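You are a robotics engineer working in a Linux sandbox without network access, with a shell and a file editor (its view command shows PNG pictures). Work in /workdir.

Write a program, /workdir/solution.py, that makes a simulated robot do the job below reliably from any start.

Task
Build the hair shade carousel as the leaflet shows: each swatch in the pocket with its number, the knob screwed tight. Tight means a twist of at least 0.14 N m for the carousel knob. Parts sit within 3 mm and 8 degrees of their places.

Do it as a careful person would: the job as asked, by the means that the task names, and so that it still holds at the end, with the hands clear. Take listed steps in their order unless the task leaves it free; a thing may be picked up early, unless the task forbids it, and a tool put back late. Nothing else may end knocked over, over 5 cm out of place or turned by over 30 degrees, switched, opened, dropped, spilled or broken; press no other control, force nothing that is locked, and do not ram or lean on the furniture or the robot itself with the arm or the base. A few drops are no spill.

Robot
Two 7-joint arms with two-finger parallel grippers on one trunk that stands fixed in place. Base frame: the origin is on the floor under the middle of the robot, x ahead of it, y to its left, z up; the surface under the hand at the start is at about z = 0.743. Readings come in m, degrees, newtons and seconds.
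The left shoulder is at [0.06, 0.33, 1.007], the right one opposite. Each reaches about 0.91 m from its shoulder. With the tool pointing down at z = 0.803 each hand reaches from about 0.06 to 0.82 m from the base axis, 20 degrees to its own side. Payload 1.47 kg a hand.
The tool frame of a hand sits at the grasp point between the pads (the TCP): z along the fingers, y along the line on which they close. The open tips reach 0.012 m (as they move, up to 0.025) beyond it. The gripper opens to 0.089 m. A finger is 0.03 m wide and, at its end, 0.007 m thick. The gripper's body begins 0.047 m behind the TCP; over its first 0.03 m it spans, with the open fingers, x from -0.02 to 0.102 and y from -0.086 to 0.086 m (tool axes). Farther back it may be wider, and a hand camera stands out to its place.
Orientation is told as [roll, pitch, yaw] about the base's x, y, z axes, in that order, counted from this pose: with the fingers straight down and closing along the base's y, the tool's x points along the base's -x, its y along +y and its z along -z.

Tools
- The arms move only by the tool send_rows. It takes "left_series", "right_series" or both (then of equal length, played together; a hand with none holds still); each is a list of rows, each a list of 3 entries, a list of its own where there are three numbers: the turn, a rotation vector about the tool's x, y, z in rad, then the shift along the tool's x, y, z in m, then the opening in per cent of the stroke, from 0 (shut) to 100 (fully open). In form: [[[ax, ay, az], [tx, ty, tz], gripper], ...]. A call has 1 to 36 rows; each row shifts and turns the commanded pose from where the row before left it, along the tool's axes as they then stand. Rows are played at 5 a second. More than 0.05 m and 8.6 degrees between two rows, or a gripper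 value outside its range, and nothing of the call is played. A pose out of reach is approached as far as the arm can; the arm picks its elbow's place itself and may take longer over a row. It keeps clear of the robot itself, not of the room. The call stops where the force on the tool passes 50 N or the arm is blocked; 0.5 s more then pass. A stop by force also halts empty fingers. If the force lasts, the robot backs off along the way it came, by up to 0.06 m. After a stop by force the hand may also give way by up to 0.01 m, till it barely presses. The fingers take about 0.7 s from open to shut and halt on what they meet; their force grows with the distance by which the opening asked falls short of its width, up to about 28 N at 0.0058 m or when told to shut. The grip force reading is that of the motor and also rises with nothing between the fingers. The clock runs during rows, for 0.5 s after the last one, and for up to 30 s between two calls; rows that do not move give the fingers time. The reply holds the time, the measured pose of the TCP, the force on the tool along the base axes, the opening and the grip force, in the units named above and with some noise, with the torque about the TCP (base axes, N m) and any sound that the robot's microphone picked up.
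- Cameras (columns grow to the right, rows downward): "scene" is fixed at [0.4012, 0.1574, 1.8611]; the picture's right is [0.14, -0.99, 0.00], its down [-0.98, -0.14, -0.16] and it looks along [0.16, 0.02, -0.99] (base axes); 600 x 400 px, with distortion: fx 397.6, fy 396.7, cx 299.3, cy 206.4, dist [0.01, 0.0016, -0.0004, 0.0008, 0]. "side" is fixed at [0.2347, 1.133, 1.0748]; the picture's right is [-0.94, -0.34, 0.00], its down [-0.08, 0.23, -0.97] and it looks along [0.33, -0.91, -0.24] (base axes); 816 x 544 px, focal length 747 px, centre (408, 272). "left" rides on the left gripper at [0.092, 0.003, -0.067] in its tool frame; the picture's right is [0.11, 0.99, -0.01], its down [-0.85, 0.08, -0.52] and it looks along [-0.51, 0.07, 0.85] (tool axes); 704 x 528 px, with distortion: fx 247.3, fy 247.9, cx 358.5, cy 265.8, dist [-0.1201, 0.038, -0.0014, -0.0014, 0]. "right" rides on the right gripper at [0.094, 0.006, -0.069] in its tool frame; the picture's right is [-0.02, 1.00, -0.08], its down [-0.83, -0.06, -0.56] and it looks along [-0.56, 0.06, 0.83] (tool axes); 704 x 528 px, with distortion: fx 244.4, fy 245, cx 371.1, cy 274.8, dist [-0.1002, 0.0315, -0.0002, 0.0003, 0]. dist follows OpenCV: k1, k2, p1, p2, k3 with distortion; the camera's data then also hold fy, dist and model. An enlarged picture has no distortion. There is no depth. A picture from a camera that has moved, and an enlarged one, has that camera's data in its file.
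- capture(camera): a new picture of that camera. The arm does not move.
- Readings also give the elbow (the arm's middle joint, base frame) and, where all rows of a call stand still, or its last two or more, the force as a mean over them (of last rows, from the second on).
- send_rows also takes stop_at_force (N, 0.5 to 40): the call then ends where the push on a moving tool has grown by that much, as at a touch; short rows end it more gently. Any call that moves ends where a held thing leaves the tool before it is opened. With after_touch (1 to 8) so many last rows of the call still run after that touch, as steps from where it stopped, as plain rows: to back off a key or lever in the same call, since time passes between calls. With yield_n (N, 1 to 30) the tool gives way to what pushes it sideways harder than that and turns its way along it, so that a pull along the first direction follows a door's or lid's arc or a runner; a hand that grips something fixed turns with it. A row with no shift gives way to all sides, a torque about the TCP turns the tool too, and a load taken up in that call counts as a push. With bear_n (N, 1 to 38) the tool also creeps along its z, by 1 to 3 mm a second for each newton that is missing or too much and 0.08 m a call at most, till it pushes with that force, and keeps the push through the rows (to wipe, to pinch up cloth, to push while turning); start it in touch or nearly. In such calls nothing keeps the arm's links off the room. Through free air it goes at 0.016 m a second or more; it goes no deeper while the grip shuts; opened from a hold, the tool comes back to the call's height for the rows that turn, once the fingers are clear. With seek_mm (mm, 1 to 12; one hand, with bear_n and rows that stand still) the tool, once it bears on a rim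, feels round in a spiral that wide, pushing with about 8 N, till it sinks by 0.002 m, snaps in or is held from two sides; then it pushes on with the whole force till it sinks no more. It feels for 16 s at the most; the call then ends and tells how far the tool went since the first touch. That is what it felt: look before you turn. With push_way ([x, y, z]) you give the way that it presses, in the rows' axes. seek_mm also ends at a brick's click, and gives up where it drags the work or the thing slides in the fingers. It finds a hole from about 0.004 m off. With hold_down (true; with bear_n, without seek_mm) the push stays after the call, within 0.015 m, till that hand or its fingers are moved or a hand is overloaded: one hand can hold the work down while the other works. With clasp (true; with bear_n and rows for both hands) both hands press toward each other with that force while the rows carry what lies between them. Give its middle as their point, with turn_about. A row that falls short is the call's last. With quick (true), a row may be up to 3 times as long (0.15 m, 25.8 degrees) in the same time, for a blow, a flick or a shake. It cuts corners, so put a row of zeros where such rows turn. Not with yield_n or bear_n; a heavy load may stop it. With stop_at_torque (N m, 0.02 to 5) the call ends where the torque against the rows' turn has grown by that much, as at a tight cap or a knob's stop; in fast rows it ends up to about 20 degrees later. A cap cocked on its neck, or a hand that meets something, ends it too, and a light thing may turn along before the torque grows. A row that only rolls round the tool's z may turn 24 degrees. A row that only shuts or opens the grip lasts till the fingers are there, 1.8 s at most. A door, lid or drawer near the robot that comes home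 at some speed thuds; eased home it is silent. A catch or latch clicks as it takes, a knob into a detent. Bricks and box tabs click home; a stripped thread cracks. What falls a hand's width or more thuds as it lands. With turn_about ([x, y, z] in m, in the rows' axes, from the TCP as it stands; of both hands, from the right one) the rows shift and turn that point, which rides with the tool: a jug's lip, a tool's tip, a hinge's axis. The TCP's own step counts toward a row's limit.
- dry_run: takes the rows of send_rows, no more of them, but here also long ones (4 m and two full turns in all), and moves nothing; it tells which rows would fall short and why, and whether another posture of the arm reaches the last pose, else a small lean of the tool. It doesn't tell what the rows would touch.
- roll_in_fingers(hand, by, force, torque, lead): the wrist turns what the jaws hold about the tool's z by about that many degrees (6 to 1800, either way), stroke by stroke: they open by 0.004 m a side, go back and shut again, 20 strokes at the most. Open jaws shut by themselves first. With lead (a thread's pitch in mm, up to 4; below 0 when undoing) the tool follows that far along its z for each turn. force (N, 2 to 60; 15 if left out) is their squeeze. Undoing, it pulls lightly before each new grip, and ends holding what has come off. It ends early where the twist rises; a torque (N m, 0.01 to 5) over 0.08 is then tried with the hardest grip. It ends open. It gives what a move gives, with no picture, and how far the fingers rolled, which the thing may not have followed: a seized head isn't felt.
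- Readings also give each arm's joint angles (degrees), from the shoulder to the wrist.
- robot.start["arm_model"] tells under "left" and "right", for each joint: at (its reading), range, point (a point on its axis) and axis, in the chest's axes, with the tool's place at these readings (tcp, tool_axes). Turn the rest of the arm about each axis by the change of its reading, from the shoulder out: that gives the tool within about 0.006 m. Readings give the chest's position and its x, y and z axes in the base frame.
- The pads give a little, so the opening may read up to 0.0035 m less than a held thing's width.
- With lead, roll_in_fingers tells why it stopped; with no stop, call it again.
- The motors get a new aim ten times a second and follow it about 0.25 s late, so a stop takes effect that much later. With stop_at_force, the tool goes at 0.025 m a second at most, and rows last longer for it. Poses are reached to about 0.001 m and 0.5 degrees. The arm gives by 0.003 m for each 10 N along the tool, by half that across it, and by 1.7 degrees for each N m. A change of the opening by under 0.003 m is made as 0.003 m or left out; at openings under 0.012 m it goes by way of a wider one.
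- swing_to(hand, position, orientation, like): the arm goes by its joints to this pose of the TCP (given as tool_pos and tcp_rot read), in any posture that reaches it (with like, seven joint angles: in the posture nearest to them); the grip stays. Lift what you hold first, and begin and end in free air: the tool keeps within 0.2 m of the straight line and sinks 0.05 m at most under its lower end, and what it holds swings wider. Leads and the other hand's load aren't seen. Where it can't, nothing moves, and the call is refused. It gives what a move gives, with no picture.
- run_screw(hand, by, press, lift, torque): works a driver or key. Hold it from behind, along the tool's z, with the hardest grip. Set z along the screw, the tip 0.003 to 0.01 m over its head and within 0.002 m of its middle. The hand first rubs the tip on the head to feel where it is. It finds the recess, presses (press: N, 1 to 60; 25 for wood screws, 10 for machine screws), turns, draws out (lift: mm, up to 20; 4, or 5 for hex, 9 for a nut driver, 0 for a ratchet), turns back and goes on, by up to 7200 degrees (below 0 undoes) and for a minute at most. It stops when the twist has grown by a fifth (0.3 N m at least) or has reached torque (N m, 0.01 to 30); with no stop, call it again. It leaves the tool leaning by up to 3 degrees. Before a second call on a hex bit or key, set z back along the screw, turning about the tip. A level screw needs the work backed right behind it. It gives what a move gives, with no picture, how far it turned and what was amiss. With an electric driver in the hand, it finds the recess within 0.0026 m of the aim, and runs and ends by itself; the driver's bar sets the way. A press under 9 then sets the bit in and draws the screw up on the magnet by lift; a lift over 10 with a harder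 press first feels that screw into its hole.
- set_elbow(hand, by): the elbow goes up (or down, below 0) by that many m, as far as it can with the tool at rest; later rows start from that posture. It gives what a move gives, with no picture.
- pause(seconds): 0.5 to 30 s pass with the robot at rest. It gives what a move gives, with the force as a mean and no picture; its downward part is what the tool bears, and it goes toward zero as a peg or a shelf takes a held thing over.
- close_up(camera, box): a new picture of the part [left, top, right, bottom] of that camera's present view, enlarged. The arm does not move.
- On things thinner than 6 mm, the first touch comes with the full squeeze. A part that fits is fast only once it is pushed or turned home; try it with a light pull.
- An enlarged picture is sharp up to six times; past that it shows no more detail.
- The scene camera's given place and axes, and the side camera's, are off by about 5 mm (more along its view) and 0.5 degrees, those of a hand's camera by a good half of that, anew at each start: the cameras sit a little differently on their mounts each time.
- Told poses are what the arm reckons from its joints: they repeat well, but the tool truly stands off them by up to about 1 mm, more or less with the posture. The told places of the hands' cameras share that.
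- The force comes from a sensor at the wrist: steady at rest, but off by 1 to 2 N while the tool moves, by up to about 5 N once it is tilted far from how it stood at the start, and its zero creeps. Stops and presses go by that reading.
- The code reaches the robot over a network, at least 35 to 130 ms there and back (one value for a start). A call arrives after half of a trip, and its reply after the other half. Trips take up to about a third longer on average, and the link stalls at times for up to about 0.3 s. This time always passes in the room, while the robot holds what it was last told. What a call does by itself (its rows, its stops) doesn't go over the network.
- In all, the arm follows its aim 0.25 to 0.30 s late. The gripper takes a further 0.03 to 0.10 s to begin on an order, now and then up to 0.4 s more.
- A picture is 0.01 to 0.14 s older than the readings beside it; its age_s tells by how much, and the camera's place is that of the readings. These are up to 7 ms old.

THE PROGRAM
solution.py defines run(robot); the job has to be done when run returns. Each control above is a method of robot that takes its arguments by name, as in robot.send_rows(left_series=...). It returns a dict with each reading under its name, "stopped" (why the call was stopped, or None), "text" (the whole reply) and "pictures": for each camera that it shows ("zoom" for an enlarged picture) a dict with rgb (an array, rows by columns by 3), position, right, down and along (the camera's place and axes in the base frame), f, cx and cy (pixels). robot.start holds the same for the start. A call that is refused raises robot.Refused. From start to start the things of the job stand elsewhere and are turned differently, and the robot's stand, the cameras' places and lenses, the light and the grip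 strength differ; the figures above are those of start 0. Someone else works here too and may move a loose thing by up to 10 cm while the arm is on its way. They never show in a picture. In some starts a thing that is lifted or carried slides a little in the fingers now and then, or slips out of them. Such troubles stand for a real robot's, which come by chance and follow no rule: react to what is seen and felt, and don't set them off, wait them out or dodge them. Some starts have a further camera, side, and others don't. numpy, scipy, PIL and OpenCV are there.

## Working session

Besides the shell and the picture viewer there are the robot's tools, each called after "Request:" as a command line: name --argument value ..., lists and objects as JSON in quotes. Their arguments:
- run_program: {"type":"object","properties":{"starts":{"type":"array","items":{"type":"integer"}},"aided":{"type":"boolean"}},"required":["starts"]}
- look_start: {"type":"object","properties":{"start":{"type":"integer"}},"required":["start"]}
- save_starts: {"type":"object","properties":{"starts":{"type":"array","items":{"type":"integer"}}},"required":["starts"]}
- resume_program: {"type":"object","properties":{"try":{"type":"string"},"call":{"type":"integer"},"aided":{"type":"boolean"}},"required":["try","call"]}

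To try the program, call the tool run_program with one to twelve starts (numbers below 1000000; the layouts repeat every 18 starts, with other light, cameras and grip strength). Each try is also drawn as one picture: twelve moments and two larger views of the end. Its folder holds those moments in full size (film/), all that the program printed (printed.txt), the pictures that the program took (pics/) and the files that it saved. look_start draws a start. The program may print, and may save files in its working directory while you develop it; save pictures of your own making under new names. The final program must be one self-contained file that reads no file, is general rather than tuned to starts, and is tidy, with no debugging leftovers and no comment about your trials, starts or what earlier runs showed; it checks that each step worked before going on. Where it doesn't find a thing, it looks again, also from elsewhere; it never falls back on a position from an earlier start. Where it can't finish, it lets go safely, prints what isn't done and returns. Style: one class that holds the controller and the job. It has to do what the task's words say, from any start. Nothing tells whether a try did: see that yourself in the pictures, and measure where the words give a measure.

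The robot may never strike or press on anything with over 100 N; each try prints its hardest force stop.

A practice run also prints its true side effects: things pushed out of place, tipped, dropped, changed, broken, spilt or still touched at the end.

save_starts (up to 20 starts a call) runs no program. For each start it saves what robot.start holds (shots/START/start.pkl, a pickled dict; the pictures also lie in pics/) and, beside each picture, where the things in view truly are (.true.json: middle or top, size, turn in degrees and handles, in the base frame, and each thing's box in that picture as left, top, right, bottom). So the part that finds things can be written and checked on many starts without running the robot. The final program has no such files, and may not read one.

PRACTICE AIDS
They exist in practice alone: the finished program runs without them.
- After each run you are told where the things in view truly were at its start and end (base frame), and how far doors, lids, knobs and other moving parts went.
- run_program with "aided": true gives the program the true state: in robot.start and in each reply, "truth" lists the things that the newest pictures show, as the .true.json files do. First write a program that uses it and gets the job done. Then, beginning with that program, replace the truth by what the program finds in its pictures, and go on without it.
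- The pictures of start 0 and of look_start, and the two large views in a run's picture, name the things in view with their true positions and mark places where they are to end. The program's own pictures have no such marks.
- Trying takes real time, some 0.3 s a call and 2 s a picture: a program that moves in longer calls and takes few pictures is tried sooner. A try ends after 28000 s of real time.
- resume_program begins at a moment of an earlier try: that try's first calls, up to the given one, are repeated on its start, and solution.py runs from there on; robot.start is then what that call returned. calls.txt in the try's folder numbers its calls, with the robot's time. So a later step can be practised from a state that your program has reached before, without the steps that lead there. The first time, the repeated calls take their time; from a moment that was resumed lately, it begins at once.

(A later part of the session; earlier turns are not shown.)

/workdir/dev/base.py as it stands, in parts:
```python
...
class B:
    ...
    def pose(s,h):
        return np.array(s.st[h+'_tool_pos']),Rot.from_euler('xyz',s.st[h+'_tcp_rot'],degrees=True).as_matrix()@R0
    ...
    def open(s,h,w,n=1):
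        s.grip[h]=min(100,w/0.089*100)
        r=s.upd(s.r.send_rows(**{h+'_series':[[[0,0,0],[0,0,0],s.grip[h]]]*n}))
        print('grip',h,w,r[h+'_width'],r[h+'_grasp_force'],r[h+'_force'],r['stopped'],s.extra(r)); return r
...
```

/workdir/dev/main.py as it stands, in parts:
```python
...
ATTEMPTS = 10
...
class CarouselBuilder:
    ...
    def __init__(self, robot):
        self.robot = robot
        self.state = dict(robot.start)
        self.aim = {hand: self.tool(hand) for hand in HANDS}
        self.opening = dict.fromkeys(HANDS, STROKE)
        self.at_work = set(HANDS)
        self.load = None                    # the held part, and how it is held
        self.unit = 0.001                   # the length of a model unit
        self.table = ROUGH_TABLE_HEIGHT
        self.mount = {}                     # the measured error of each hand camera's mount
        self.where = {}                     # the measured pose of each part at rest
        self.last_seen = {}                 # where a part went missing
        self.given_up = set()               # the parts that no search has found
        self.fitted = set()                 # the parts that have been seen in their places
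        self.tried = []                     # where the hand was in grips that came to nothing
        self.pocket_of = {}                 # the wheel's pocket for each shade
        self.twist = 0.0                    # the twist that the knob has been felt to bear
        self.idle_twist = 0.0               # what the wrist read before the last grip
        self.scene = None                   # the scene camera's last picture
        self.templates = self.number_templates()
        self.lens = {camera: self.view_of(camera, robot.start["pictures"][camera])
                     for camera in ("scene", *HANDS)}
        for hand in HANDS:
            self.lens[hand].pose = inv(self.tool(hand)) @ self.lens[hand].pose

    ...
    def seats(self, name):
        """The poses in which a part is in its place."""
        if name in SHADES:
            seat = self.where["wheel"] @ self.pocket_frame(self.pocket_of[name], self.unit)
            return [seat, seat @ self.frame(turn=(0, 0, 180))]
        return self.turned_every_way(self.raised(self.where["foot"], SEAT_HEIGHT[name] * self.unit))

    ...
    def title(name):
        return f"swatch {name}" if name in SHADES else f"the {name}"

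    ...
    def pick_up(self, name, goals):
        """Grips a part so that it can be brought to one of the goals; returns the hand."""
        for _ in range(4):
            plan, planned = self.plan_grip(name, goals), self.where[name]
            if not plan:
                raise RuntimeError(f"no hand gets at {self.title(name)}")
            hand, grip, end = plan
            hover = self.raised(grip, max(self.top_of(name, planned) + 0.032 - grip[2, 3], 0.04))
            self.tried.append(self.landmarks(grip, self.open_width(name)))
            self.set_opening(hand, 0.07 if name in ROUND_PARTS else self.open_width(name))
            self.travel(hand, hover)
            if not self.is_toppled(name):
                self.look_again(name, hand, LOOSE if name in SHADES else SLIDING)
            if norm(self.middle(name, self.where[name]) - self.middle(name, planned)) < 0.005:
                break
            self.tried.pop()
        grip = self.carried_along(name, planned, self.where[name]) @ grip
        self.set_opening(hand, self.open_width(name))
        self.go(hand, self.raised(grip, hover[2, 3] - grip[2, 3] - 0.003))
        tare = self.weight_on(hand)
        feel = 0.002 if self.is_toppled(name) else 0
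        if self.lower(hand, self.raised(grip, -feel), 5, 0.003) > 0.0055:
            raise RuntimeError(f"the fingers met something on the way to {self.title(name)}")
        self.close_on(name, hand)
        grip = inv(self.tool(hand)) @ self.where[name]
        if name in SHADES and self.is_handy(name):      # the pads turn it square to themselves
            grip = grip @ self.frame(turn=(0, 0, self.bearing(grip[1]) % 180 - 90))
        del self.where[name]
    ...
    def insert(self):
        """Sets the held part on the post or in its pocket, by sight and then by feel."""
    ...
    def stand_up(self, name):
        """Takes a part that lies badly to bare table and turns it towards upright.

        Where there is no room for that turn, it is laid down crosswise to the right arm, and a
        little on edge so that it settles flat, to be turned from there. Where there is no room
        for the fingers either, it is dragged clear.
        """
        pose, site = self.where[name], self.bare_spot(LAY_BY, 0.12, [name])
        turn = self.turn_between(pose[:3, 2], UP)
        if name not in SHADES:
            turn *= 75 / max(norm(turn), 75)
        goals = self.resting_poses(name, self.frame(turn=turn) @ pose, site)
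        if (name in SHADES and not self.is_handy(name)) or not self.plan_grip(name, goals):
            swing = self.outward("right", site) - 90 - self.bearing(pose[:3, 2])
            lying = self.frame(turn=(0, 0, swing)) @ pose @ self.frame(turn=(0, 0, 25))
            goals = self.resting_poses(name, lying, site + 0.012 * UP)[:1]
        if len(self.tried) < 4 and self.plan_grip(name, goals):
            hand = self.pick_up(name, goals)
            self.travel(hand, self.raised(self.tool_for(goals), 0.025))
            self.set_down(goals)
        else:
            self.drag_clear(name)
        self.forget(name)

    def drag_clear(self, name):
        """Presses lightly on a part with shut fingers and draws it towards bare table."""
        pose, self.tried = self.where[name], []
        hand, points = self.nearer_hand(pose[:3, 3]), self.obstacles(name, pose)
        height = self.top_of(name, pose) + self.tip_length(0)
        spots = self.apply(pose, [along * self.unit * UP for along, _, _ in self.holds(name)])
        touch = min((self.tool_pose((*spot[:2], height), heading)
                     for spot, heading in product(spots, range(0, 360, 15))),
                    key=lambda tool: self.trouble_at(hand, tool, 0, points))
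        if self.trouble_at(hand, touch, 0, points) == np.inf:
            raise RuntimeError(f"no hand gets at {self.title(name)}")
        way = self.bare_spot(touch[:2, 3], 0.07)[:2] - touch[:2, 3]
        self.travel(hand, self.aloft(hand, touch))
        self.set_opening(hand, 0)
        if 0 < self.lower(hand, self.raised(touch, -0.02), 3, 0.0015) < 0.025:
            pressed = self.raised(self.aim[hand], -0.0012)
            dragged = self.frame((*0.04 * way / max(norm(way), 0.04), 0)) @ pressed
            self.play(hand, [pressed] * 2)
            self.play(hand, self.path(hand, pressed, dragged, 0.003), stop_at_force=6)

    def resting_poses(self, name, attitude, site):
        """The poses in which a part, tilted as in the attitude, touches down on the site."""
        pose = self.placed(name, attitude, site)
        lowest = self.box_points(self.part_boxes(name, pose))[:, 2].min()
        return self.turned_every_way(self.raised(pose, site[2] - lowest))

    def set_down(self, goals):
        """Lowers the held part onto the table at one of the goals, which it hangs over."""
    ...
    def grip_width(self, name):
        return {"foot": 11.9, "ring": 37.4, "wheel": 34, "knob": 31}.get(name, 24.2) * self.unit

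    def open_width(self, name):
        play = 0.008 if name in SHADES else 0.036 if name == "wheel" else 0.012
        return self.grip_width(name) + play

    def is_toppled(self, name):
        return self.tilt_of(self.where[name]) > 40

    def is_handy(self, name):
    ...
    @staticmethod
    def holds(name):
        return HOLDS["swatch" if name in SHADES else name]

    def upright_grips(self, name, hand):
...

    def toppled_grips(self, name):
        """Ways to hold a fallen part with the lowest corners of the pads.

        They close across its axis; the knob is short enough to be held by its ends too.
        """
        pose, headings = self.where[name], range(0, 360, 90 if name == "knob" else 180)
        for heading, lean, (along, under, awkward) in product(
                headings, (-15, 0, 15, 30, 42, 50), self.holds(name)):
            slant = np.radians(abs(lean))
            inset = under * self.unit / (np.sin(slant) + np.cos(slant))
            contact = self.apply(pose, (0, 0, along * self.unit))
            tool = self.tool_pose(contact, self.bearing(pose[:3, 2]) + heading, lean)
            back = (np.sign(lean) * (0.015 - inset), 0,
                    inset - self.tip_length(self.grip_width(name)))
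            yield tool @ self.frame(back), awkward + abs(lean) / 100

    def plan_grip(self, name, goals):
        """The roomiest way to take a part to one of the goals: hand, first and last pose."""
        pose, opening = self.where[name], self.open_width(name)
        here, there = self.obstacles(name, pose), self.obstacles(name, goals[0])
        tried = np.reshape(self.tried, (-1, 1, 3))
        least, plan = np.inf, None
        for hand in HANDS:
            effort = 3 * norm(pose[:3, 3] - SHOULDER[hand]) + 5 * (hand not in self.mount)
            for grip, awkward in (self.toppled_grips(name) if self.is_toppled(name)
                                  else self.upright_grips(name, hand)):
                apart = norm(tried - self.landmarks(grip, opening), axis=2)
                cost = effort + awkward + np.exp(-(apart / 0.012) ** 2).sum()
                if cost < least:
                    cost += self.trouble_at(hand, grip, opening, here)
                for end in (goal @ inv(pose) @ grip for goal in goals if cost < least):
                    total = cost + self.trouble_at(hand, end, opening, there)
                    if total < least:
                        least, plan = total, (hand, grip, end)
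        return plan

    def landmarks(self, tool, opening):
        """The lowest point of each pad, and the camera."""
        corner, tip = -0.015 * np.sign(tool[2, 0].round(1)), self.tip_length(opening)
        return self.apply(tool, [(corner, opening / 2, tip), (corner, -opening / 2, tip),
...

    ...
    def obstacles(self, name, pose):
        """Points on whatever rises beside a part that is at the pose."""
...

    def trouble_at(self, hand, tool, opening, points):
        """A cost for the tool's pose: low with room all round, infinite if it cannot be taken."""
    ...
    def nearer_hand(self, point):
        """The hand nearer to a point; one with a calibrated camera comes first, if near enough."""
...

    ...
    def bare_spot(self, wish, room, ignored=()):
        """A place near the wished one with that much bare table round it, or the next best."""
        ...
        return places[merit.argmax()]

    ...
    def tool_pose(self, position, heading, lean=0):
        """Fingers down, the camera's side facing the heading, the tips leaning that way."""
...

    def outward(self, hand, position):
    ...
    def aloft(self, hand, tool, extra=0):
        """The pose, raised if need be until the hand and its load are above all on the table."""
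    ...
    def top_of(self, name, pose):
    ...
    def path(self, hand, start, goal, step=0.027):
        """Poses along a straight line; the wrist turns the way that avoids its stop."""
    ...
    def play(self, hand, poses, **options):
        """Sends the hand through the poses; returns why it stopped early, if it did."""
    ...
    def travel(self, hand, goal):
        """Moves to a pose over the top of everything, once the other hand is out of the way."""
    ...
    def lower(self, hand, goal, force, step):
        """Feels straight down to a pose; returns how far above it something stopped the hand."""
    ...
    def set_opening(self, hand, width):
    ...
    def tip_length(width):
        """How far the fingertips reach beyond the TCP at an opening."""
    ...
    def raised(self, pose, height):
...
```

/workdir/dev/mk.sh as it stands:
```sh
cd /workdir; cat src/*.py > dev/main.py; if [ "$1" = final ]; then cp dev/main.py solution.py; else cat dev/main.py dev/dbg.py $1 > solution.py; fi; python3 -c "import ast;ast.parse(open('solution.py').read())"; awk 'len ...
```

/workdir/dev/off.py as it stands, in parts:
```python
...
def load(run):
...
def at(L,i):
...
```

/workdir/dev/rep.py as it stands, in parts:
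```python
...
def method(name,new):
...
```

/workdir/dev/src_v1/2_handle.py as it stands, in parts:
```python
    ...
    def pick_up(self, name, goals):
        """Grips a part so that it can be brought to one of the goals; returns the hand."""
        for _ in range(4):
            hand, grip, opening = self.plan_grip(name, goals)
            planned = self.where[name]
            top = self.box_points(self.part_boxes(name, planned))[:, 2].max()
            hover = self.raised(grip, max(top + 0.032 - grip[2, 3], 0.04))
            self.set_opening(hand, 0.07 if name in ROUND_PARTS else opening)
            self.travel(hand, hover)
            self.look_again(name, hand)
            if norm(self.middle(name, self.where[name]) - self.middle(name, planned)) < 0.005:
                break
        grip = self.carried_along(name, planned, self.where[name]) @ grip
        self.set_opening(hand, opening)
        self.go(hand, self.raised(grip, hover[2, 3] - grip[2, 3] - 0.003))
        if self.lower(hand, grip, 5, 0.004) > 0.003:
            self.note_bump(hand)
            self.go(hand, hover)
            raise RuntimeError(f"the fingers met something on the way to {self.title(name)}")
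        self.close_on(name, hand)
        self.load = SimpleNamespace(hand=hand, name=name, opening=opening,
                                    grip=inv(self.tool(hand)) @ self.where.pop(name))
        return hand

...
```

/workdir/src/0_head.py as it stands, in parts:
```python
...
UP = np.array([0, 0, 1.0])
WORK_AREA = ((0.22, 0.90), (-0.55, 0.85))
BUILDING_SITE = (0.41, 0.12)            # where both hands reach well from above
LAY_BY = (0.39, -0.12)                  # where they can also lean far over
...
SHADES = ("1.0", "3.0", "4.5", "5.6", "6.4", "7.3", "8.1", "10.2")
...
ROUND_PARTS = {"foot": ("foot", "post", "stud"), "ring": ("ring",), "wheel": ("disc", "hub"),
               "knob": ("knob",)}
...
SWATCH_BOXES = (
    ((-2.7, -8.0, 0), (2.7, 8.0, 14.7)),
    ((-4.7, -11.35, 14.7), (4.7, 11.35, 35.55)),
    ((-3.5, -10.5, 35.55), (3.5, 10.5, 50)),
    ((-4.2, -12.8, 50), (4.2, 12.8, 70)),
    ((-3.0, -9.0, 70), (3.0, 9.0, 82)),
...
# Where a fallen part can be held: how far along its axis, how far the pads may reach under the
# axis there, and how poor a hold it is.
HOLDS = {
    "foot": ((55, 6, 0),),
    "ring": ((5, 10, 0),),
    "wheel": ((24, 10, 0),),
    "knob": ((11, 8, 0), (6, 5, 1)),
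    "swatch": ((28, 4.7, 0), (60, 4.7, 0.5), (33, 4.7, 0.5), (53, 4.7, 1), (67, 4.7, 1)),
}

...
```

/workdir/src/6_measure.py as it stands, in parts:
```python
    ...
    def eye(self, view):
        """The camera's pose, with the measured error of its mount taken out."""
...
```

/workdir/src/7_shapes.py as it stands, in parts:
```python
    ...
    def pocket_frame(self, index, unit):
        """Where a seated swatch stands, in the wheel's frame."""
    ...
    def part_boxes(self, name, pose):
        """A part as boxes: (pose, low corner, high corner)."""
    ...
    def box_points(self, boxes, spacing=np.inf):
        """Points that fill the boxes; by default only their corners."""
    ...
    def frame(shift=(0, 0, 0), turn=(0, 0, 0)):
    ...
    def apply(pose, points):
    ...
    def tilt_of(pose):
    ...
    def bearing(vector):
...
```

```bash
cd /workdir/dev; OMP_NUM_THREADS=1 python3 w1.py "
import collections
def why(hand,tool,opening,points):
    spin,tilt=b.attitude(hand,tool)
    if not norm(tilt)<53: return 'lean'
    if not (b.in_reach(hand,tool) and b.in_reach(hand,b.raised(tool,.11))): return 'reach'
    if b.trouble_at(hand,tool,opening,points[:0])==np.inf: return 'table'
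    return 'hit' if b.trouble_at(hand,tool,opening,points)==np.inf else 'ok'
for wh,name,kind in cases[:16]:
    b.where=wh; pose=wh[name]; site=np.array([.39,-.12,b.table]); op=b.open_width(name)
    swing=b.outward('right',site)-90-b.bearing(pose[:3,2]); lying=b.frame(turn=(0,0,swing))@pose@b.frame(turn=(0,0,25))
    goal=b.resting_poses(name,lying,site+.012*UP)[0]
    here,there=b.obstacles(name,pose),b.obstacles(name,goal)
    c=collections.Counter()
    for hand in HANDS:
        for grip,a in b.toppled_grips(name):
            c[why(hand,grip,op,here),why(hand,goal@inv(pose)@grip,op,there)]+=1
    print(kind,name,round(op,4),dict(c))
print(W[:3,3], b.table)
"
```

```text
real 5.6 0.0326 {('reach', 'ok'): 13, ('reach', 'reach'): 32, ('reach', 'lean'): 15, ('hit', 'reach'): 53, ('hit', 'ok'): 2, ('hit', 'lean'): 5}
edge 5.6 0.0326 {('hit', 'ok'): 10, ('hit', 'reach'): 75, ('hit', 'lean'): 7, ('reach', 'reach'): 10, ('reach', 'lean'): 13, ('reach', 'ok'): 5}
over 6.4 0.0326 {('hit', 'ok'): 15, ('hit', 'reach'): 48, ('reach', 'reach'): 35, ('reach', 'lean'): 14, ('reach', 'ok'): 2, ('hit', 'lean'): 6}
flat 10.2 0.0326 {('hit', 'ok'): 8, ('hit', 'reach'): 57, ('hit', 'lean'): 10, ('reach', 'reach'): 28, ('reach', 'ok'): 7, ('reach', 'lean'): 10}
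edge 7.3 0.0326 {('reach', 'ok'): 13, ('reach', 'reach'): 31, ('reach', 'lean'): 15, ('hit', 'reach'): 54, ('hit', 'ok'): 2, ('hit', 'lean'): 5}
over 1.0 0.0326 {('hit', 'ok'): 9, ('hit', 'reach'): 56, ('hit', 'lean'): 10, ('reach', 'reach'): 28, ('reach', 'lean'): 10, ('reach', 'ok'): 7}
flat 5.6 0.0326 {('hit', 'ok'): 8, ('hit', 'reach'): 62, ('hit', 'lean'): 10, ('reach', 'reach'): 23, ('reach', 'ok'): 7, ('reach', 'lean'): 10}
edge 4.5 0.0326 {('hit', 'ok'): 8, ('hit', 'reach'): 57, ('hit', 'lean'): 10, ('reach', 'reach'): 28, ('reach', 'ok'): 7, ('reach', 'lean'): 10}
over 4.5 0.0326 {('hit', 'ok'): 9, ('hit', 'reach'): 72, ('hit', 'lean'): 10, ('reach', 'reach'): 12, ('reach', 'lean'): 10, ('reach', 'ok'): 7}
flat 8.1 0.0326 {('hit', 'ok'): 12, ('hit', 'reach'): 72, ('reach', 'reach'): 13, ('reach', 'lean'): 13, ('hit', 'lean'): 7, ('reach', 'ok'): 3}
edge 10.2 0.0326 {('hit', 'ok'): 8, ('hit', 'reach'): 57, ('hit', 'lean'): 10, ('reach', 'reach'): 28, ('reach', 'ok'): 7, ('reach', 'lean'): 10}
over 6.4 0.0326 {('hit', 'ok'): 8, ('hit', 'reach'): 75, ('hit', 'lean'): 10, ('reach', 'reach'): 8, ('reach', 'ok'): 9, ('reach', 'lean'): 10}
flat 6.4 0.0326 {('hit', 'ok'): 15, ('hit', 'reach'): 50, ('reach', 'reach'): 35, ('reach', 'lean'): 16, ('hit', 'lean'): 4}
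edge 3.0 0.0326 {('hit', 'ok'): 13, ('hit', 'reach'): 45, ('reach', 'reach'): 40, ('reach', 'lean'): 15, ('reach', 'ok'): 2, ('hit', 'lean'): 5}
over 1.0 0.0326 {('hit', 'ok'): 9, ('hit', 'reach'): 44, ('reach', 'reach'): 39, ('reach', 'lean'): 20, ('reach', 'ok'): 8}
flat 3.0 0.0326 {('hit', 'ok'): 8, ('hit', 'reach'): 78, ('reach', 'reach'): 7, ('hit', 'lean'): 7, ('reach', 'lean'): 13, ('reach', 'ok'): 7}
[0.41 0.13 0.77] 0.7356540315255824
```

```bash
cd /workdir; ls; ls runs | head -5; cat dev/t.sh; cat dev/dbg.py; grep -l "slipped out" -r runs --include=printed.txt | sort | tr '\n' ' '
```

```text
dev
pics
runs
shots
solution.py
src
start0
v
002_start0
003_start0
004_start0
005_start9
006_start0
# t.sh RUN START : compact story
grep -v '^$' /workdir/runs/$(printf %03d $1)_start$2/printed.txt | grep -v 'left 0.0 F\|sight_carousel q0.[89]\|find_carousel q0.[89]\|best0' | sed -E 's/ +/ /g; s/ v\[([0-9]+)[^]]*\]/ v\1/; s/stopped in row [0-9]+ \([a-z]+ hand\)://; s/out of reach, approached as far as the arm can//' | cut -c1-${3:-105}


# ---- development harness (not part of the program)
import pickle as _pk, traceback as _tb, time as _tm
np.set_printoptions(precision=1,suppress=True,linewidth=200)
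_NM=dict(zip('black brown purple red orange gold beige cream'.split(),SHADES))
class Dbg(CarouselBuilder):
    def __init__(s,robot):
        s.log=[]; s.T={}; s.n=0; s.fits=[]; s.take(robot.start); s.snaps={}; s.bad=0
        for c in('scene','left','right'):
            if c not in robot.start['pictures']: robot.start['pictures'][c]=robot.capture(camera=c)['pictures'][c]; s.n+=1
        super().__init__(robot)
    def snap(s): return _pk.dumps({k:v for k,v in s.__dict__.items() if k not in('robot','state','templates','lens','scene','log','fits','snaps','last','T','n','bad')})
    def let_go(s):
        s.snaps[s.n]=s.snap()
        if len(s.log)>_LIM: raise SystemError('picture limit')
        super().let_go()
    def take(s,r):
        for t in r.get('truth') or []:
            n=t['name'].split(); s.T[_NM.get(n[0]) or n[1]]=t
    def call(s,control,**a):
        s.n+=1; r=super().call(control,**a); s.take(r); s.last=r; _CALLS.append((s.n,control,{k:(len(v) if 'series' in k else v) for k,v in a.items()},{k:v for k,v in r.items() if k not in('pictures','text')}))
        for k in r:
            if 'out of reach' in k or 'sound' in k or 'hear' in k: print('  !!',s.n,k,r[k])
        if r['stopped'] and 'as was asked' not in r['stopped']: print('  stop',s.n,r['stopped'][:90])
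        return r
    def picture(s,camera,point,radius):
        v=super().picture(camera,point,radius); v.id=len(s.log); p=dict(s.last['pictures']['zoom']); p['rgb']=cv2.imencode('.jpg',p['rgb'],[1,97,cv2.IMWRITE_JPEG_SAMPLING_FACTOR,cv2.IMWRITE_JPEG_SAMPLING_FACTOR_444])[1]
        s.log.append(dict(cam=camera,pic=p,n=s.n,truth=s.last.get('truth'),st={k:x for k,x in s.state.items() if k not in('pictures','truth','text','arm_model')},
            me=s.snap(),by=[f.name for f in _tb.extract_stack() if f.name not in('views','picture')][-1]))
        if len(s.log)>_LIM+10: raise SystemError('picture limit')
        return v
    def vs(s,name,pose):
        t=s.T.get(name); o=f"{pose[:3,3]*1000} tilt {np.degrees(np.arccos(np.clip(pose[2,2],-1,1))):.1f}"
        if t:
            h={'foot':40.3,'ring':5.15,'wheel':17,'knob':11}.get(name,41); o+=f" ERR {(s.apply(pose,(0,0,h*s.unit))-t['centre'])*1000} ttilt {t['tilt']}"
        return o
    def fit(s,name,guess,views,*a,**k):
        p,q=super().fit(name,guess,views,*a,**k); s.fits.append((name,[v.id for v in views],guess,p,q))
        if _tb.extract_stack()[-2].name!='best_fit': print(f"  fit {name} v{[v.id for v in views]} {s.log[views[0].id]['by']} q{q:.2f}",s.vs(name,p))
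        else: s.fits.pop()
        return p,q
    def best_fit(s,name,point,views,fallen):
        r=super().best_fit(name,point,views,fallen); s.fits.append((name,[v.id for v in views],r[0],r[0],r[1]))
        print(f"  fit {name} v{[v.id for v in views]} best{int(fallen)} q{r[1]:.2f}",s.vs(name,r[0])); return r
    def sight_load(s):
        g=s.load.grip; super().sight_load(); h=s.load.grip; n=s.load.name
        d=(s.middle(n,h)-s.middle(n,g))*1000; t=s.turn_of(h@inv(g))
        if norm(d)>2.5: print('  SLID',n,d,t)
    def play(s,hand,poses,**o):
        if s.load and _DROP.get(s.load.name) and len(poses)>12 and not o:
            k=int(_DROP[s.load.name].pop(0)*(len(poses)-3)); super().play(hand,poses[:k]); print('  FORCED DROP',s.load.name,s.aim[hand][:3,3]*1000)
            s.opening[hand]=.06; super().play(hand,[s.aim[hand]]*5); s.opening[hand]=0; super().play(hand,[s.aim[hand]]*6); return 'the held thing left the tool'
        return super().play(hand,poses,**o)
    def calibrate(s,hand):
        super().calibrate(hand); print('  cal',hand,round(s.unit*1000,4),s.T.get('wheel',{}).get('size'),s.mount[hand][:3,3]*1000,s.turn_of(s.mount[hand]).round(2).tolist(),[int(s.pocket_of[k]) for k in SHADES])
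    def persist(s,step,*a):
        if not(a and (a[0] in s.fitted or step.__name__=='locate' and a[0] in s.where)): print('STEP',step.__name__,*a,'call',s.n,'t',s.state['time'],'cpu',round(_tm.process_time()))
        return super().persist(step,*a)
    def lower(s,hand,*a):
        r=super().lower(hand,*a); print(f"  lower {s.n} left {r*1000:.1f} F",s.state[hand+'_force'],'w',s.state[hand+'_width']); return r
    def plan_grip(s,name,*a):
        r=super().plan_grip(name,*a)
        if r and _tb.extract_stack()[-2].name=='pick_up': sp,t=s.attitude(r[0],r[1]); print('  plan',name,r[0],'spin',round(sp),'lean',round(norm(t)),(inv(s.where[name])@r[1])[:3,3]*1000)
        return r
    def twist_home(s,hand,*a):
        n=s.n; r=super().twist_home(hand,*a); print('  twist',r,'steps',s.n-n,s.state[hand+'_grasp_force']); return r
    def scan(s,name,guess,view,span,*a):
        r=super().scan(name,guess,view,span,*a)
        return r
def run(robot):
    b=Dbg(robot)
    try: _go(b)
    except SystemError as e: print('ABORT',e)
    except Exception: print('CRASH',_tb.format_exc()[-900:])
    _pk.dump(_CALLS,open('calls.pkl','wb'))
    _pk.dump(b.snaps,open('snaps.pkl','wb'))
    _pk.dump((b.log,b.fits),open('log.pkl','wb'))
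    print('\n'*3000)
_LIM=190; _CALLS=[]; _DROP={}
def _go(b): b.build()
runs/016_start4/printed.txt runs/019_start12/printed.txt runs/019_start16/printed.txt runs/021_start18/printed.txt runs/021_start20/printed.txt runs/021_start21/printed.txt runs/021_start23/printed.txt runs/022_start18/printed.txt runs/022_start20/printed.txt runs/022_start23/printed.txt runs/022_start24/printed.txt runs/024_start24/printed.txt runs/026_start27/printed.txt runs/026_start29/printed.txt runs/035_start113/printed.txt runs/035_start25/printed.txt runs/035_start26/printed.txt runs/035_start28/printed.txt runs/035_start30/printed.txt runs/036_start28/printed.txt runs/037_start31/printed.txt runs/037_start33/printed.txt runs/037_start34/printed.txt runs/037_start35/printed.txt runs/038_start41/printed.txt runs/038_start42/printed.txt runs/038_start43/printed.txt 
```

```bash
cd /workdir; for f in $(grep -l "slipped out" -r runs --include=printed.txt | sort); do python3 - "$f" <<'E'
import sys
f=sys.argv[1]; L=[l.strip() for l in open(f) if l.strip()]
for i,l in enumerate(L):
    if 'slipped out' in l and not any('FORCED' in x for x in L[max(0,i-4):i]):
        print(f.split('/')[1], '|', ' | '.join(x[:48] for x in L[i-2:i+1]))
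E
done
```

```text
016_start4 | lower 82 left 0.0 F [0.1, 0.3, -0.4] w 0.0464 | stop 85 stopped in row 15 (left hand): the held  | Setback: the wheel slipped out of the fingers
019_start12 | lower 90 left 0.0 F [0.1, -0.2, -0.4] w 0.0475 | stop 93 stopped in row 6 (left hand): the held t | Setback: the wheel slipped out of the fingers
019_start16 | lower 105 left 3.2 F [-0.6, -0.3, 1.2] w 0.0495 | stop 108 stopped in row 6 (left hand): the held  | Setback: the ring slipped out of the fingers
019_start16 | !! 128 heard thud | stop 128 stopped in row 21 (left hand): the held | Setback: the ring slipped out of the fingers
021_start23 | lower 407 left 0.0 F [-1.1, -0.5, 0.0] w 0.032 | stop 410 stopped in row 5 (right hand): the held | Setback: swatch 6.4 slipped out of the fingers
022_start23 | !! 518 heard thud | stop 518 stopped in row 8 (right hand): the held | Setback: swatch 6.4 slipped out of the fingers
022_start23 | lower 731 left 0.7 F [-0.6, 0.2, 0.0] w 0.0323 | stop 735 stopped in row 18 (right hand): the hel | Setback: swatch 7.3 slipped out of the fingers
022_start24 | !! 829 heard thud | stop 829 stopped in row 18 (right hand): the hel | Setback: swatch 7.3 slipped out of the fingers
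024_start24 | lower 205 left 2.4 F [1.4, -0.1, -0.8] w 0.0324 | stop 208 stopped in row 7 (right hand): the held | Setback: swatch 5.6 slipped out of the fingers
024_start24 | !! 327 heard thud | stop 327 stopped in row 27 (right hand): the hel | Setback: swatch 5.6 slipped out of the fingers
026_start27 | lower 124 left 0.0 F [0.4, 0.3, -0.2] w 0.052 | stop 127 stopped in row 5 (left hand): the held  | Setback: the ring slipped out of the fingers
038_start41 | !! 407 heard thud | stop 407 stopped in row 10 (right hand): the hel | Setback: swatch 6.4 slipped out of the fingers
```

```bash
cd /workdir/dev; grep -n "def pocket_frame" -A6 ../src/7_shapes.py; cat > w2.py <<'E'
import off; from off import *
import os
b,v=at({0:pickle.load(open('w1.pkl','rb'))},0); W0=dict(b.where)
base={k:p for k,p in b.where.items() if k not in SHADES}; W=base['wheel']; u=b.unit
if not os.path.exists('w2.pkl'):
    g=np.random.default_rng(2); cases=[(dict(W0),'5.6','real')]
    P=b.box_points(b.part_boxes('1.0',np.eye(4)),.004); P=P[~np.any([((P>np.array(l)*u+1e-4)&(P<np.array(h)*u-1e-4)).all(1) for l,h in SWATCH_BOXES],0)]
    com=np.array([0,0,36*u]); P=P-com
    while len(cases)<61:
        n=g.integers(0,8); b.where=dict(base)
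        for s in SHADES[:n]: b.where[s]=b.seats(s)[0]
        name=SHADES[n]; full=np.zeros(8,bool); full[[b.pocket_of[s] for s in SHADES[:n]]]=True
        F=np.array([b.pocket_frame(i,u) for i in range(8)]); Fi=inv(F); C=F[:,:2,3]
        def free(p):
            q=b.apply(p,P); r=norm(q[:,:2],axis=1)/u; z=q[:,2]/u
            if ((r<100)&(z<6.2)&(z>0)).any() or ((r<16.5)&(z<57)).any(): return False
            i=(q[:,:2]@C.T).argmax(1); l=abs(np.einsum('nij,nj->ni',Fi[i,:3,:3],q)+Fi[i,:3,3])/u
            return not(((l[:,0]<6.85)&(l[:,1]<12)&(l[:,2]<13.6))|(full[i]&(l[:,0]<4.5)&(l[:,1]<12)&(l[:,2]<82))).any()
        r=np.sqrt(g.uniform(0,1))*75; a=g.uniform(0,6.3)
        p=b.frame(np.array([r*np.cos(a),r*np.sin(a),g.uniform(45,90)])*u); p[:3,:3]=Rotation.random(random_state=g).as_matrix()
        if not free(p): continue
        for k in range(5000):
            T=.0006*(1-k/4000); sc=10**g.uniform(-1,0)
            q=p@b.frame(turn=g.normal(0,3*sc,3)); q[:3,3]+=g.normal(0,.0012*sc,3)
            if q[2,3]-p[2,3]<max(T,0)*g.exponential() and free(q): p=q
            if p[2,3]<0: break
        if p[2,3]<0.006: continue
        p=W@p@b.frame(-com); b.where[name]=p; t=b.tilt_of(p)
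        kind=('lean' if abs(t-90)>20 else 'edge' if abs(p[2,1])>.7 else 'flat')+('_in' if norm((b.apply(p,com)-W[:3,3])[:2])<.06 else '_out')
        cases.append((b.where,name,kind))
    pickle.dump(cases,open('w2.pkl','wb'))
cases=pickle.load(open('w2.pkl','rb'))
def cover(tag,every=True):
    r={}; t0=time.time()
    for wh,name,kind in cases:
        b.where=wh; pose=wh[name]; site=np.array([.39,-.12,b.table])
        swing=b.outward("right",site)-90-b.bearing(pose[:3,2]); lying=b.frame(turn=(0,0,swing))@pose@b.frame(turn=(0,0,25))
        r.setdefault(kind,[]).append(bool(b.plan_grip(name,b.resting_poses(name,pose,site+.012*UP) if every else b.resting_poses(name,lying,site+.012*UP)[:1])))
    print(tag,{k:f'{sum(x)}/{len(x)}' for k,x in sorted(r.items())},round(time.time()-t0),flush=True)
exec(sys.argv[1])
E
time OMP_NUM_THREADS=1 python3 w2.py "cover('now',False); cover('every')"
```

```text
107:    def pocket_frame(self, index, unit):
108-        """Where a seated swatch stands, in the wheel's frame."""
109-        place = np.array([POCKET_RADIUS, 0, DISC_TOP]) * unit
110-        return self.frame(turn=(0, 0, 45 * index)) @ self.frame(place)
111-
112-    def part_boxes(self, name, pose):
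113-        """A part as boxes: (pose, low corner, high corner)."""
now {'edge_in': '0/12', 'edge_out': '2/4', 'flat_in': '6/29', 'flat_out': '8/14', 'lean_in': '1/1', 'real': '0/1'} 13
every {'edge_in': '0/12', 'edge_out': '2/4', 'flat_in': '9/29', 'flat_out': '10/14', 'lean_in': '1/1', 'real': '0/1'} 12
real	1m17.425s
user	1m16.860s
sys	0m0.200s
```

```bash
cd /workdir/dev; cat > w3.txt <<'E'
import types,itertools
G=sys.modules[type(b).__module__].__dict__ if type(b).__module__ in sys.modules else None
def mk(rolls=(0,),skews=(0,),holds=None,leans=(-15,0,15,30,42,50)):
    def toppled_grips(self,name):
        pose=self.where[name]
        for heading,lean,roll,skew,(along,under,awk) in itertools.product((0,180),leans,rolls,skews,holds or self.holds(name)):
            slant=np.radians(abs(lean)); inset=under*self.unit/(np.sin(slant)+np.cos(slant))
            contact=self.apply(pose,(0,0,along*self.unit))
            if EDGE and abs(pose[2,1])>.9: contact=contact+.005*UP
            tool=self.tool_pose(contact,self.bearing(pose[:3,2])+heading+skew,lean)@self.frame(turn=(roll,0,0))
            back=(np.sign(lean)*(0.015-inset),0,inset-self.tip_length(self.grip_width(name)))
            yield tool@self.frame(back),awk+abs(lean)/100
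    b.toppled_grips=types.MethodType(toppled_grips,b)
H=HOLDS['swatch']+((74,3,1.5),(8,2.7,1.5),(20,4.7,1),(43,3.5,1.5))
H2=H+((79,2,2),(3,2,2))
EDGE=0
mk(holds=H); cover('holds')
mk(holds=H2); cover('holds2')
ow=b.open_width
b.open_width=lambda n: .018 if abs(b.where[n][2,1])>.9 else ow(n)
mk(holds=H2); cover('holds2 thin')
EDGE=1
mk(holds=H2); cover('holds2 thin high')
mk(holds=H2,rolls=(0,-20,20)); cover('holds2 thin high roll')
E
time OMP_NUM_THREADS=1 python3 w2.py "$(cat w3.txt)"
```

```text
holds {'edge_in': '1/12', 'edge_out': '4/4', 'flat_in': '13/29', 'flat_out': '14/14', 'lean_in': '1/1', 'real': '0/1'} 26
holds2 {'edge_in': '2/12', 'edge_out': '4/4', 'flat_in': '17/29', 'flat_out': '14/14', 'lean_in': '1/1', 'real': '1/1'} 31
holds2 thin {'edge_in': '4/12', 'edge_out': '4/4', 'flat_in': '17/29', 'flat_out': '14/14', 'lean_in': '1/1', 'real': '1/1'} 22
holds2 thin high {'edge_in': '7/12', 'edge_out': '4/4', 'flat_in': '17/29', 'flat_out': '14/14', 'lean_in': '1/1', 'real': '1/1'} 24
holds2 thin high roll {'edge_in': '10/12', 'edge_out': '4/4', 'flat_in': '19/29', 'flat_out': '14/14', 'lean_in': '1/1', 'real': '1/1'} 54
real	2m38.119s
user	2m37.769s
sys	0m0.197s
```

```bash
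cd /workdir; python3 - <<'E'
import cv2,numpy as np,glob
ims=[]
for s in range(12):
    f=sorted(glob.glob(f'shots/{s}/pics/*scene.png'))[0]; im=cv2.imread(f)[40:290,90:520].copy(); cv2.putText(im,str(s),(5,20),0,.7,(0,0,255),2); ims.append(im)
cv2.imwrite('v/a.png',np.vstack([np.hstack(ims[i:i+3]) for i in range(0,12,3)]))
E
```

```text
(no output)
```

View /workdir/v/a.png

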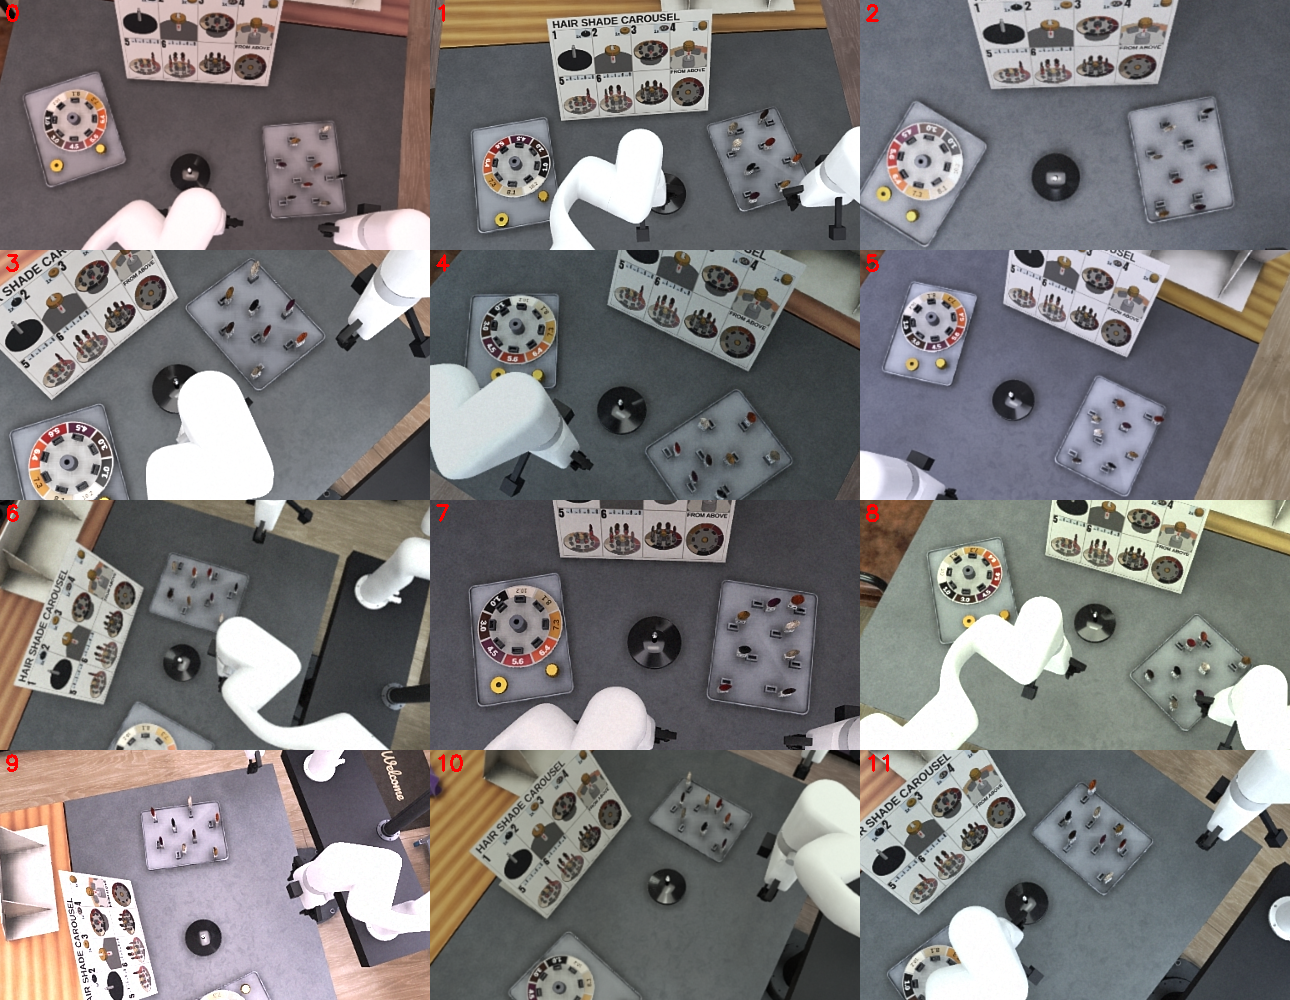

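```bash
cd /workdir; cp -r src dev/src_v7; python3 - <<'E'
import sys; sys.path.insert(0,'dev'); from rep import *
rep("BUILDING_SITE = (0.41, 0.12) ","BUILDING_SITE = (0.45, 0.12) ")
rep("""# axis there, and how poor a hold it is.
""","""# axis there, and how poor a hold it is. One that is poorer than 1 only serves to shift the part.
""")
rep("""    "swatch": ((28, 4.7, 0), (60, 4.7, 0.5), (33, 4.7, 0.5), (53, 4.7, 1), (67, 4.7, 1)),
""","""    "swatch": ((28, 4.7, 0), (60, 4.7, 0.5), (33, 4.7, 0.5), (53, 4.7, 1), (67, 4.7, 1),
               (20, 4.7, 1.5), (43, 3.5, 1.5), (74, 3, 2), (8, 2.7, 2), (79, 2, 4), (3, 2, 4)),
""")
rep("""        self.pocket_of = {}      ""","""        self.dragged = []                   # where parts lay that had to be dragged
        self.pocket_of = {}      """)
rep("""        for _ in range(4):
            plan, planned""","""        opening = self.approach_width(name)
        for _ in range(4):
            plan, planned""")
rep("""self.landmarks(grip, self.open_width(name)))
            self.set_opening(hand, 0.07 if name in ROUND_PARTS else self.open_width(name))""","""self.landmarks(grip, opening))
            self.set_opening(hand, 0.07 if name in ROUND_PARTS else opening)""")
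rep("""@ grip
        self.set_opening(hand, self.open_width(name))
""","""@ grip
        self.set_opening(hand, opening)
""")
rep("""site + 0.012 * UP)[:1]
""","""site + 0.012 * UP)
            if self.plan_grip(name, goals[:1]):
                goals = goals[:1]
""")
rep("""it is laid down crosswise to the right arm, and a
        little on edge so that it settles flat, to be turned from there. Where there is no room
        for the fingers either, it is dragged clear.""","""it is laid down a little on edge, so that it settles
        flat, and if possible crosswise to the right arm, to be turned from there. Where there is
        no room for the fingers either, it is dragged clear.""")
method('drag_clear','''    def drag_clear(self, name):
        """Presses lightly on a part with shut fingers and draws it towards bare table.

        If it has not come along before, it is drawn another way.
        """
        if len(self.dragged) >= 2 * ATTEMPTS:
            raise TimeoutError(f"{self.title(name)} lies where the fingers do not get round it")
        pose, self.tried = self.where[name], []
        failures = sum(norm(pose[:3, 3] - place) < 0.012 for place in self.dragged)
        self.dragged.append(pose[:3, 3])
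        hand, points = self.nearer_hand(pose[:3, 3]), self.obstacles(name, pose)
        height = self.top_of(name, pose) + self.tip_length(0)
        spots = self.apply(pose, [along * self.unit * UP for along, _, _ in self.holds(name, 1.5)])
        touch = min((self.tool_pose((*spot[:2], height), heading)
                     for spot, heading in product(spots, range(0, 360, 15))),
                    key=lambda tool: self.trouble_at(hand, tool, 0, points))
        if self.trouble_at(hand, touch, 0, points) == np.inf:
            raise RuntimeError(f"no hand gets at {self.title(name)}")
        way = self.bearing(self.bare_spot(touch[:2, 3], 0.07) - touch[:3, 3]) + 100 * failures
        self.travel(hand, self.aloft(hand, touch))
        self.set_opening(hand, 0)
        if 0 < self.lower(hand, self.raised(touch, -0.02), 3, 0.0015) < 0.025:
            pressed = self.raised(self.aim[hand], -0.0012)
            drawn = self.frame(0.04 * self.frame(turn=(0, 0, way))[:3, 0]) @ pressed
            self.play(hand, [pressed] * 2)
            self.play(hand, self.path(hand, pressed, drawn, 0.003), stop_at_force=6)
''')
rep('''    def is_toppled(self, name):
        return self.tilt_of(self.where[name]) > 40
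''','''    def approach_width(self, name):
        """The opening that goes round a part as it lies."""
        return self.open_width(name) - 0.014 * self.is_on_edge(name)

    def is_toppled(self, name):
        return self.tilt_of(self.where[name]) > 40

    def is_on_edge(self, name):
        return name in SHADES and abs(self.where[name][2, 1]) > 0.94
''')
rep('''    def holds(name):
        return HOLDS["swatch" if name in SHADES else name]
''','''    def holds(name, poorest):
        return [hold for hold in HOLDS["swatch" if name in SHADES else name] if hold[2] <= poorest]
''')
rep("def toppled_grips(self, name):","def toppled_grips(self, name, goal):")
rep("""        for heading, lean, (along, under, awkward) in product(
                headings, (-15, 0, 15, 30, 42, 50), self.holds(name)):""","""        holds = self.holds(name, 1 if self.tilt_of(goal) < 40 else np.inf)
        for heading, lean, (along, under, awkward) in product(
                headings, (-15, 0, 15, 30, 42, 50), holds):""")
rep("contact = self.apply(pose, (0, 0, along * self.unit))\n","contact = self.apply(pose, along * self.unit * UP) + 0.005 * self.is_on_edge(name) * UP\n")
rep("self.toppled_grips(name) if","self.toppled_grips(name, goals[0]) if")
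rep("pose, opening = self.where[name], self.open_width(name)","pose, opening = self.where[name], self.approach_width(name)")
E
sh dev/mk.sh; cd dev; cat > w3.txt <<'E'
cover('new')
n=0;ok=0;ok2=0
for wh,name,kind in cases:
    b.where=wh; pose=wh[name]; site=np.array([.39,-.12,b.table])
    lying=pose@b.frame(turn=(0,0,25))
    if b.plan_grip(name,b.resting_poses(name,lying,site+.012*UP)): continue
    hand,points=b.nearer_hand(pose[:3,3]),b.obstacles(name,pose); h=b.top_of(name,pose)+b.tip_length(0); n+=1
    f=lambda m:min(b.trouble_at(hand,b.tool_pose((*b.apply(pose,a*u*UP)[:2],h),hd),0,points) for a,_,_ in b.holds(name,m) for hd in range(0,360,15))<np.inf
    ok+=f(1.5); ok2+=f(9)
print('ungrippable',n,'draggable',ok,ok2)
E
OMP_NUM_THREADS=1 python3 w2.py "$(cat w3.txt)"; cd ..; python3 dev/res.py 38.42 | tail -8; cat dev/res.py
```

```text
1753 dev/main.py
new {'edge_in': '7/12', 'edge_out': '4/4', 'flat_in': '17/29', 'flat_out': '14/14', 'lean_in': '1/1', 'real': '1/1'} 19
ungrippable 19 draggable 14 15
[0, 19, 49, 84, 109, 216, 231, 246, 274, 286, 387, 408, 420, 575, 727, 879]
# res.py RUN.START [SNAP 'code'] : build solution.py that goes on from a saved controller state
import sys,pickle,base64,zlib,os
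r,s=sys.argv[1].split('.'); d=f'/workdir/runs/{int(r):03d}_start{s}'
S=pickle.load(open(d+'/snaps.pkl','rb')); C=pickle.load(open(d+'/calls.pkl','rb'))
if len(sys.argv)<3: print(list(S)); sys.exit()
n=int(sys.argv[2]); code=sys.argv[3].replace('\n','\n    ')
open('/tmp/extra.py','w').write(f'''
def _rest(b):
    for _ in range(3):
        for step, shade in product((b.locate, b.install), SHADES):
            if shade not in b.given_up: b.persist(step, shade)
        b.persist(b.inspect)
        if b.fitted >= set(SHADES): break
    b.persist(b.clear_hands); print('is built' if b.fitted >= set(SHADES) else 'Not done',b.fitted)
def _go(b):
    import base64,zlib
    global _LIM
    b.__dict__.update(_pk.loads(zlib.decompress(base64.b64decode({base64.b64encode(zlib.compress(S[n]))!r}))))
    b.clear_hands(); b.scene=b.picture('scene',np.array([.56,.15,b.table]),0.7)
    {code}
''')
os.system('sh /workdir/dev/mk.sh /tmp/extra.py')
print('resume at call',max(c[0] for c in C if c[0]<=n and c[1]!='close_up'))
```

```bash
cd /workdir; python3 dev/res.py 38.42 420 "_rest(b)"
```

```text
1753 dev/main.py
resume at call 420
```

Request:
resume_program --try "038_start42" --call 420 --aided true

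```text
start 42: the program ran to its end; ended at 1679 s after 203 calls; force stops 0; side effects: none; picture: runs/039_start42/film.png
truly, at the start (base frame, m): carousel foot middle [0.604, 0.125, 0.776], turned -123.0 degrees; bearing ring middle [0.462, 0.505, 0.745], turned -3.0 degrees; shade wheel middle [0.611, 0.445, 0.757], turned 110.0 degrees; black hair swatch middle [0.514, -0.164, 0.782], turned 98.0 degrees; brown hair swatch middle [0.712, -0.07, 0.782], turned -100.0 degrees; purple hair swatch middle [0.579, -0.106, 0.782], turned 104.0 degrees; red hair swatch middle [0.614, -0.186, 0.782], turned 83.0 degrees; orange hair swatch middle [0.663, -0.17, 0.782], turned 97.0 degrees; gold hair swatch middle [0.646, -0.071, 0.782], turned 107.0 degrees; beige hair swatch middle [0.734, -0.168, 0.782], turned -88.0 degrees; cream hair swatch middle [0.527, -0.049, 0.782], turned 91.0 degrees; carousel knob middle [0.472, 0.415, 0.751], turned 104.0 degrees; swatch tray middle [0.63, -0.123, 0.745], turned -89.0 degrees; carousel tray middle [0.576, 0.435, 0.741], turned -100.0 degrees
truly, at the end (base frame, m): carousel foot middle [0.409, 0.13, 0.776], turned -125.0 degrees; bearing ring middle [0.408, 0.13, 0.765], turned -72.0 degrees; shade wheel middle [0.408, 0.13, 0.787], turned 62.0 degrees; black hair swatch middle [0.464, 0.101, 0.818], turned 62.0 degrees; brown hair swatch middle [0.469, 0.148, 0.818], turned 107.0 degrees; purple hair swatch middle [0.439, 0.186, 0.818], turned 152.0 degrees; red hair swatch middle [0.39, 0.191, 0.818], turned 17.0 degrees; orange hair swatch middle [0.353, 0.16, 0.818], turned 62.0 degrees; gold hair swatch middle [0.348, 0.112, 0.818], turned 107.0 degrees; beige hair swatch middle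 [0.378, 0.075, 0.818], turned -28.0 degrees; cream hair swatch middle [0.427, 0.07, 0.818], turned -164.0 degrees; carousel knob middle [0.409, 0.13, 0.817], turned -4.0 degrees
```

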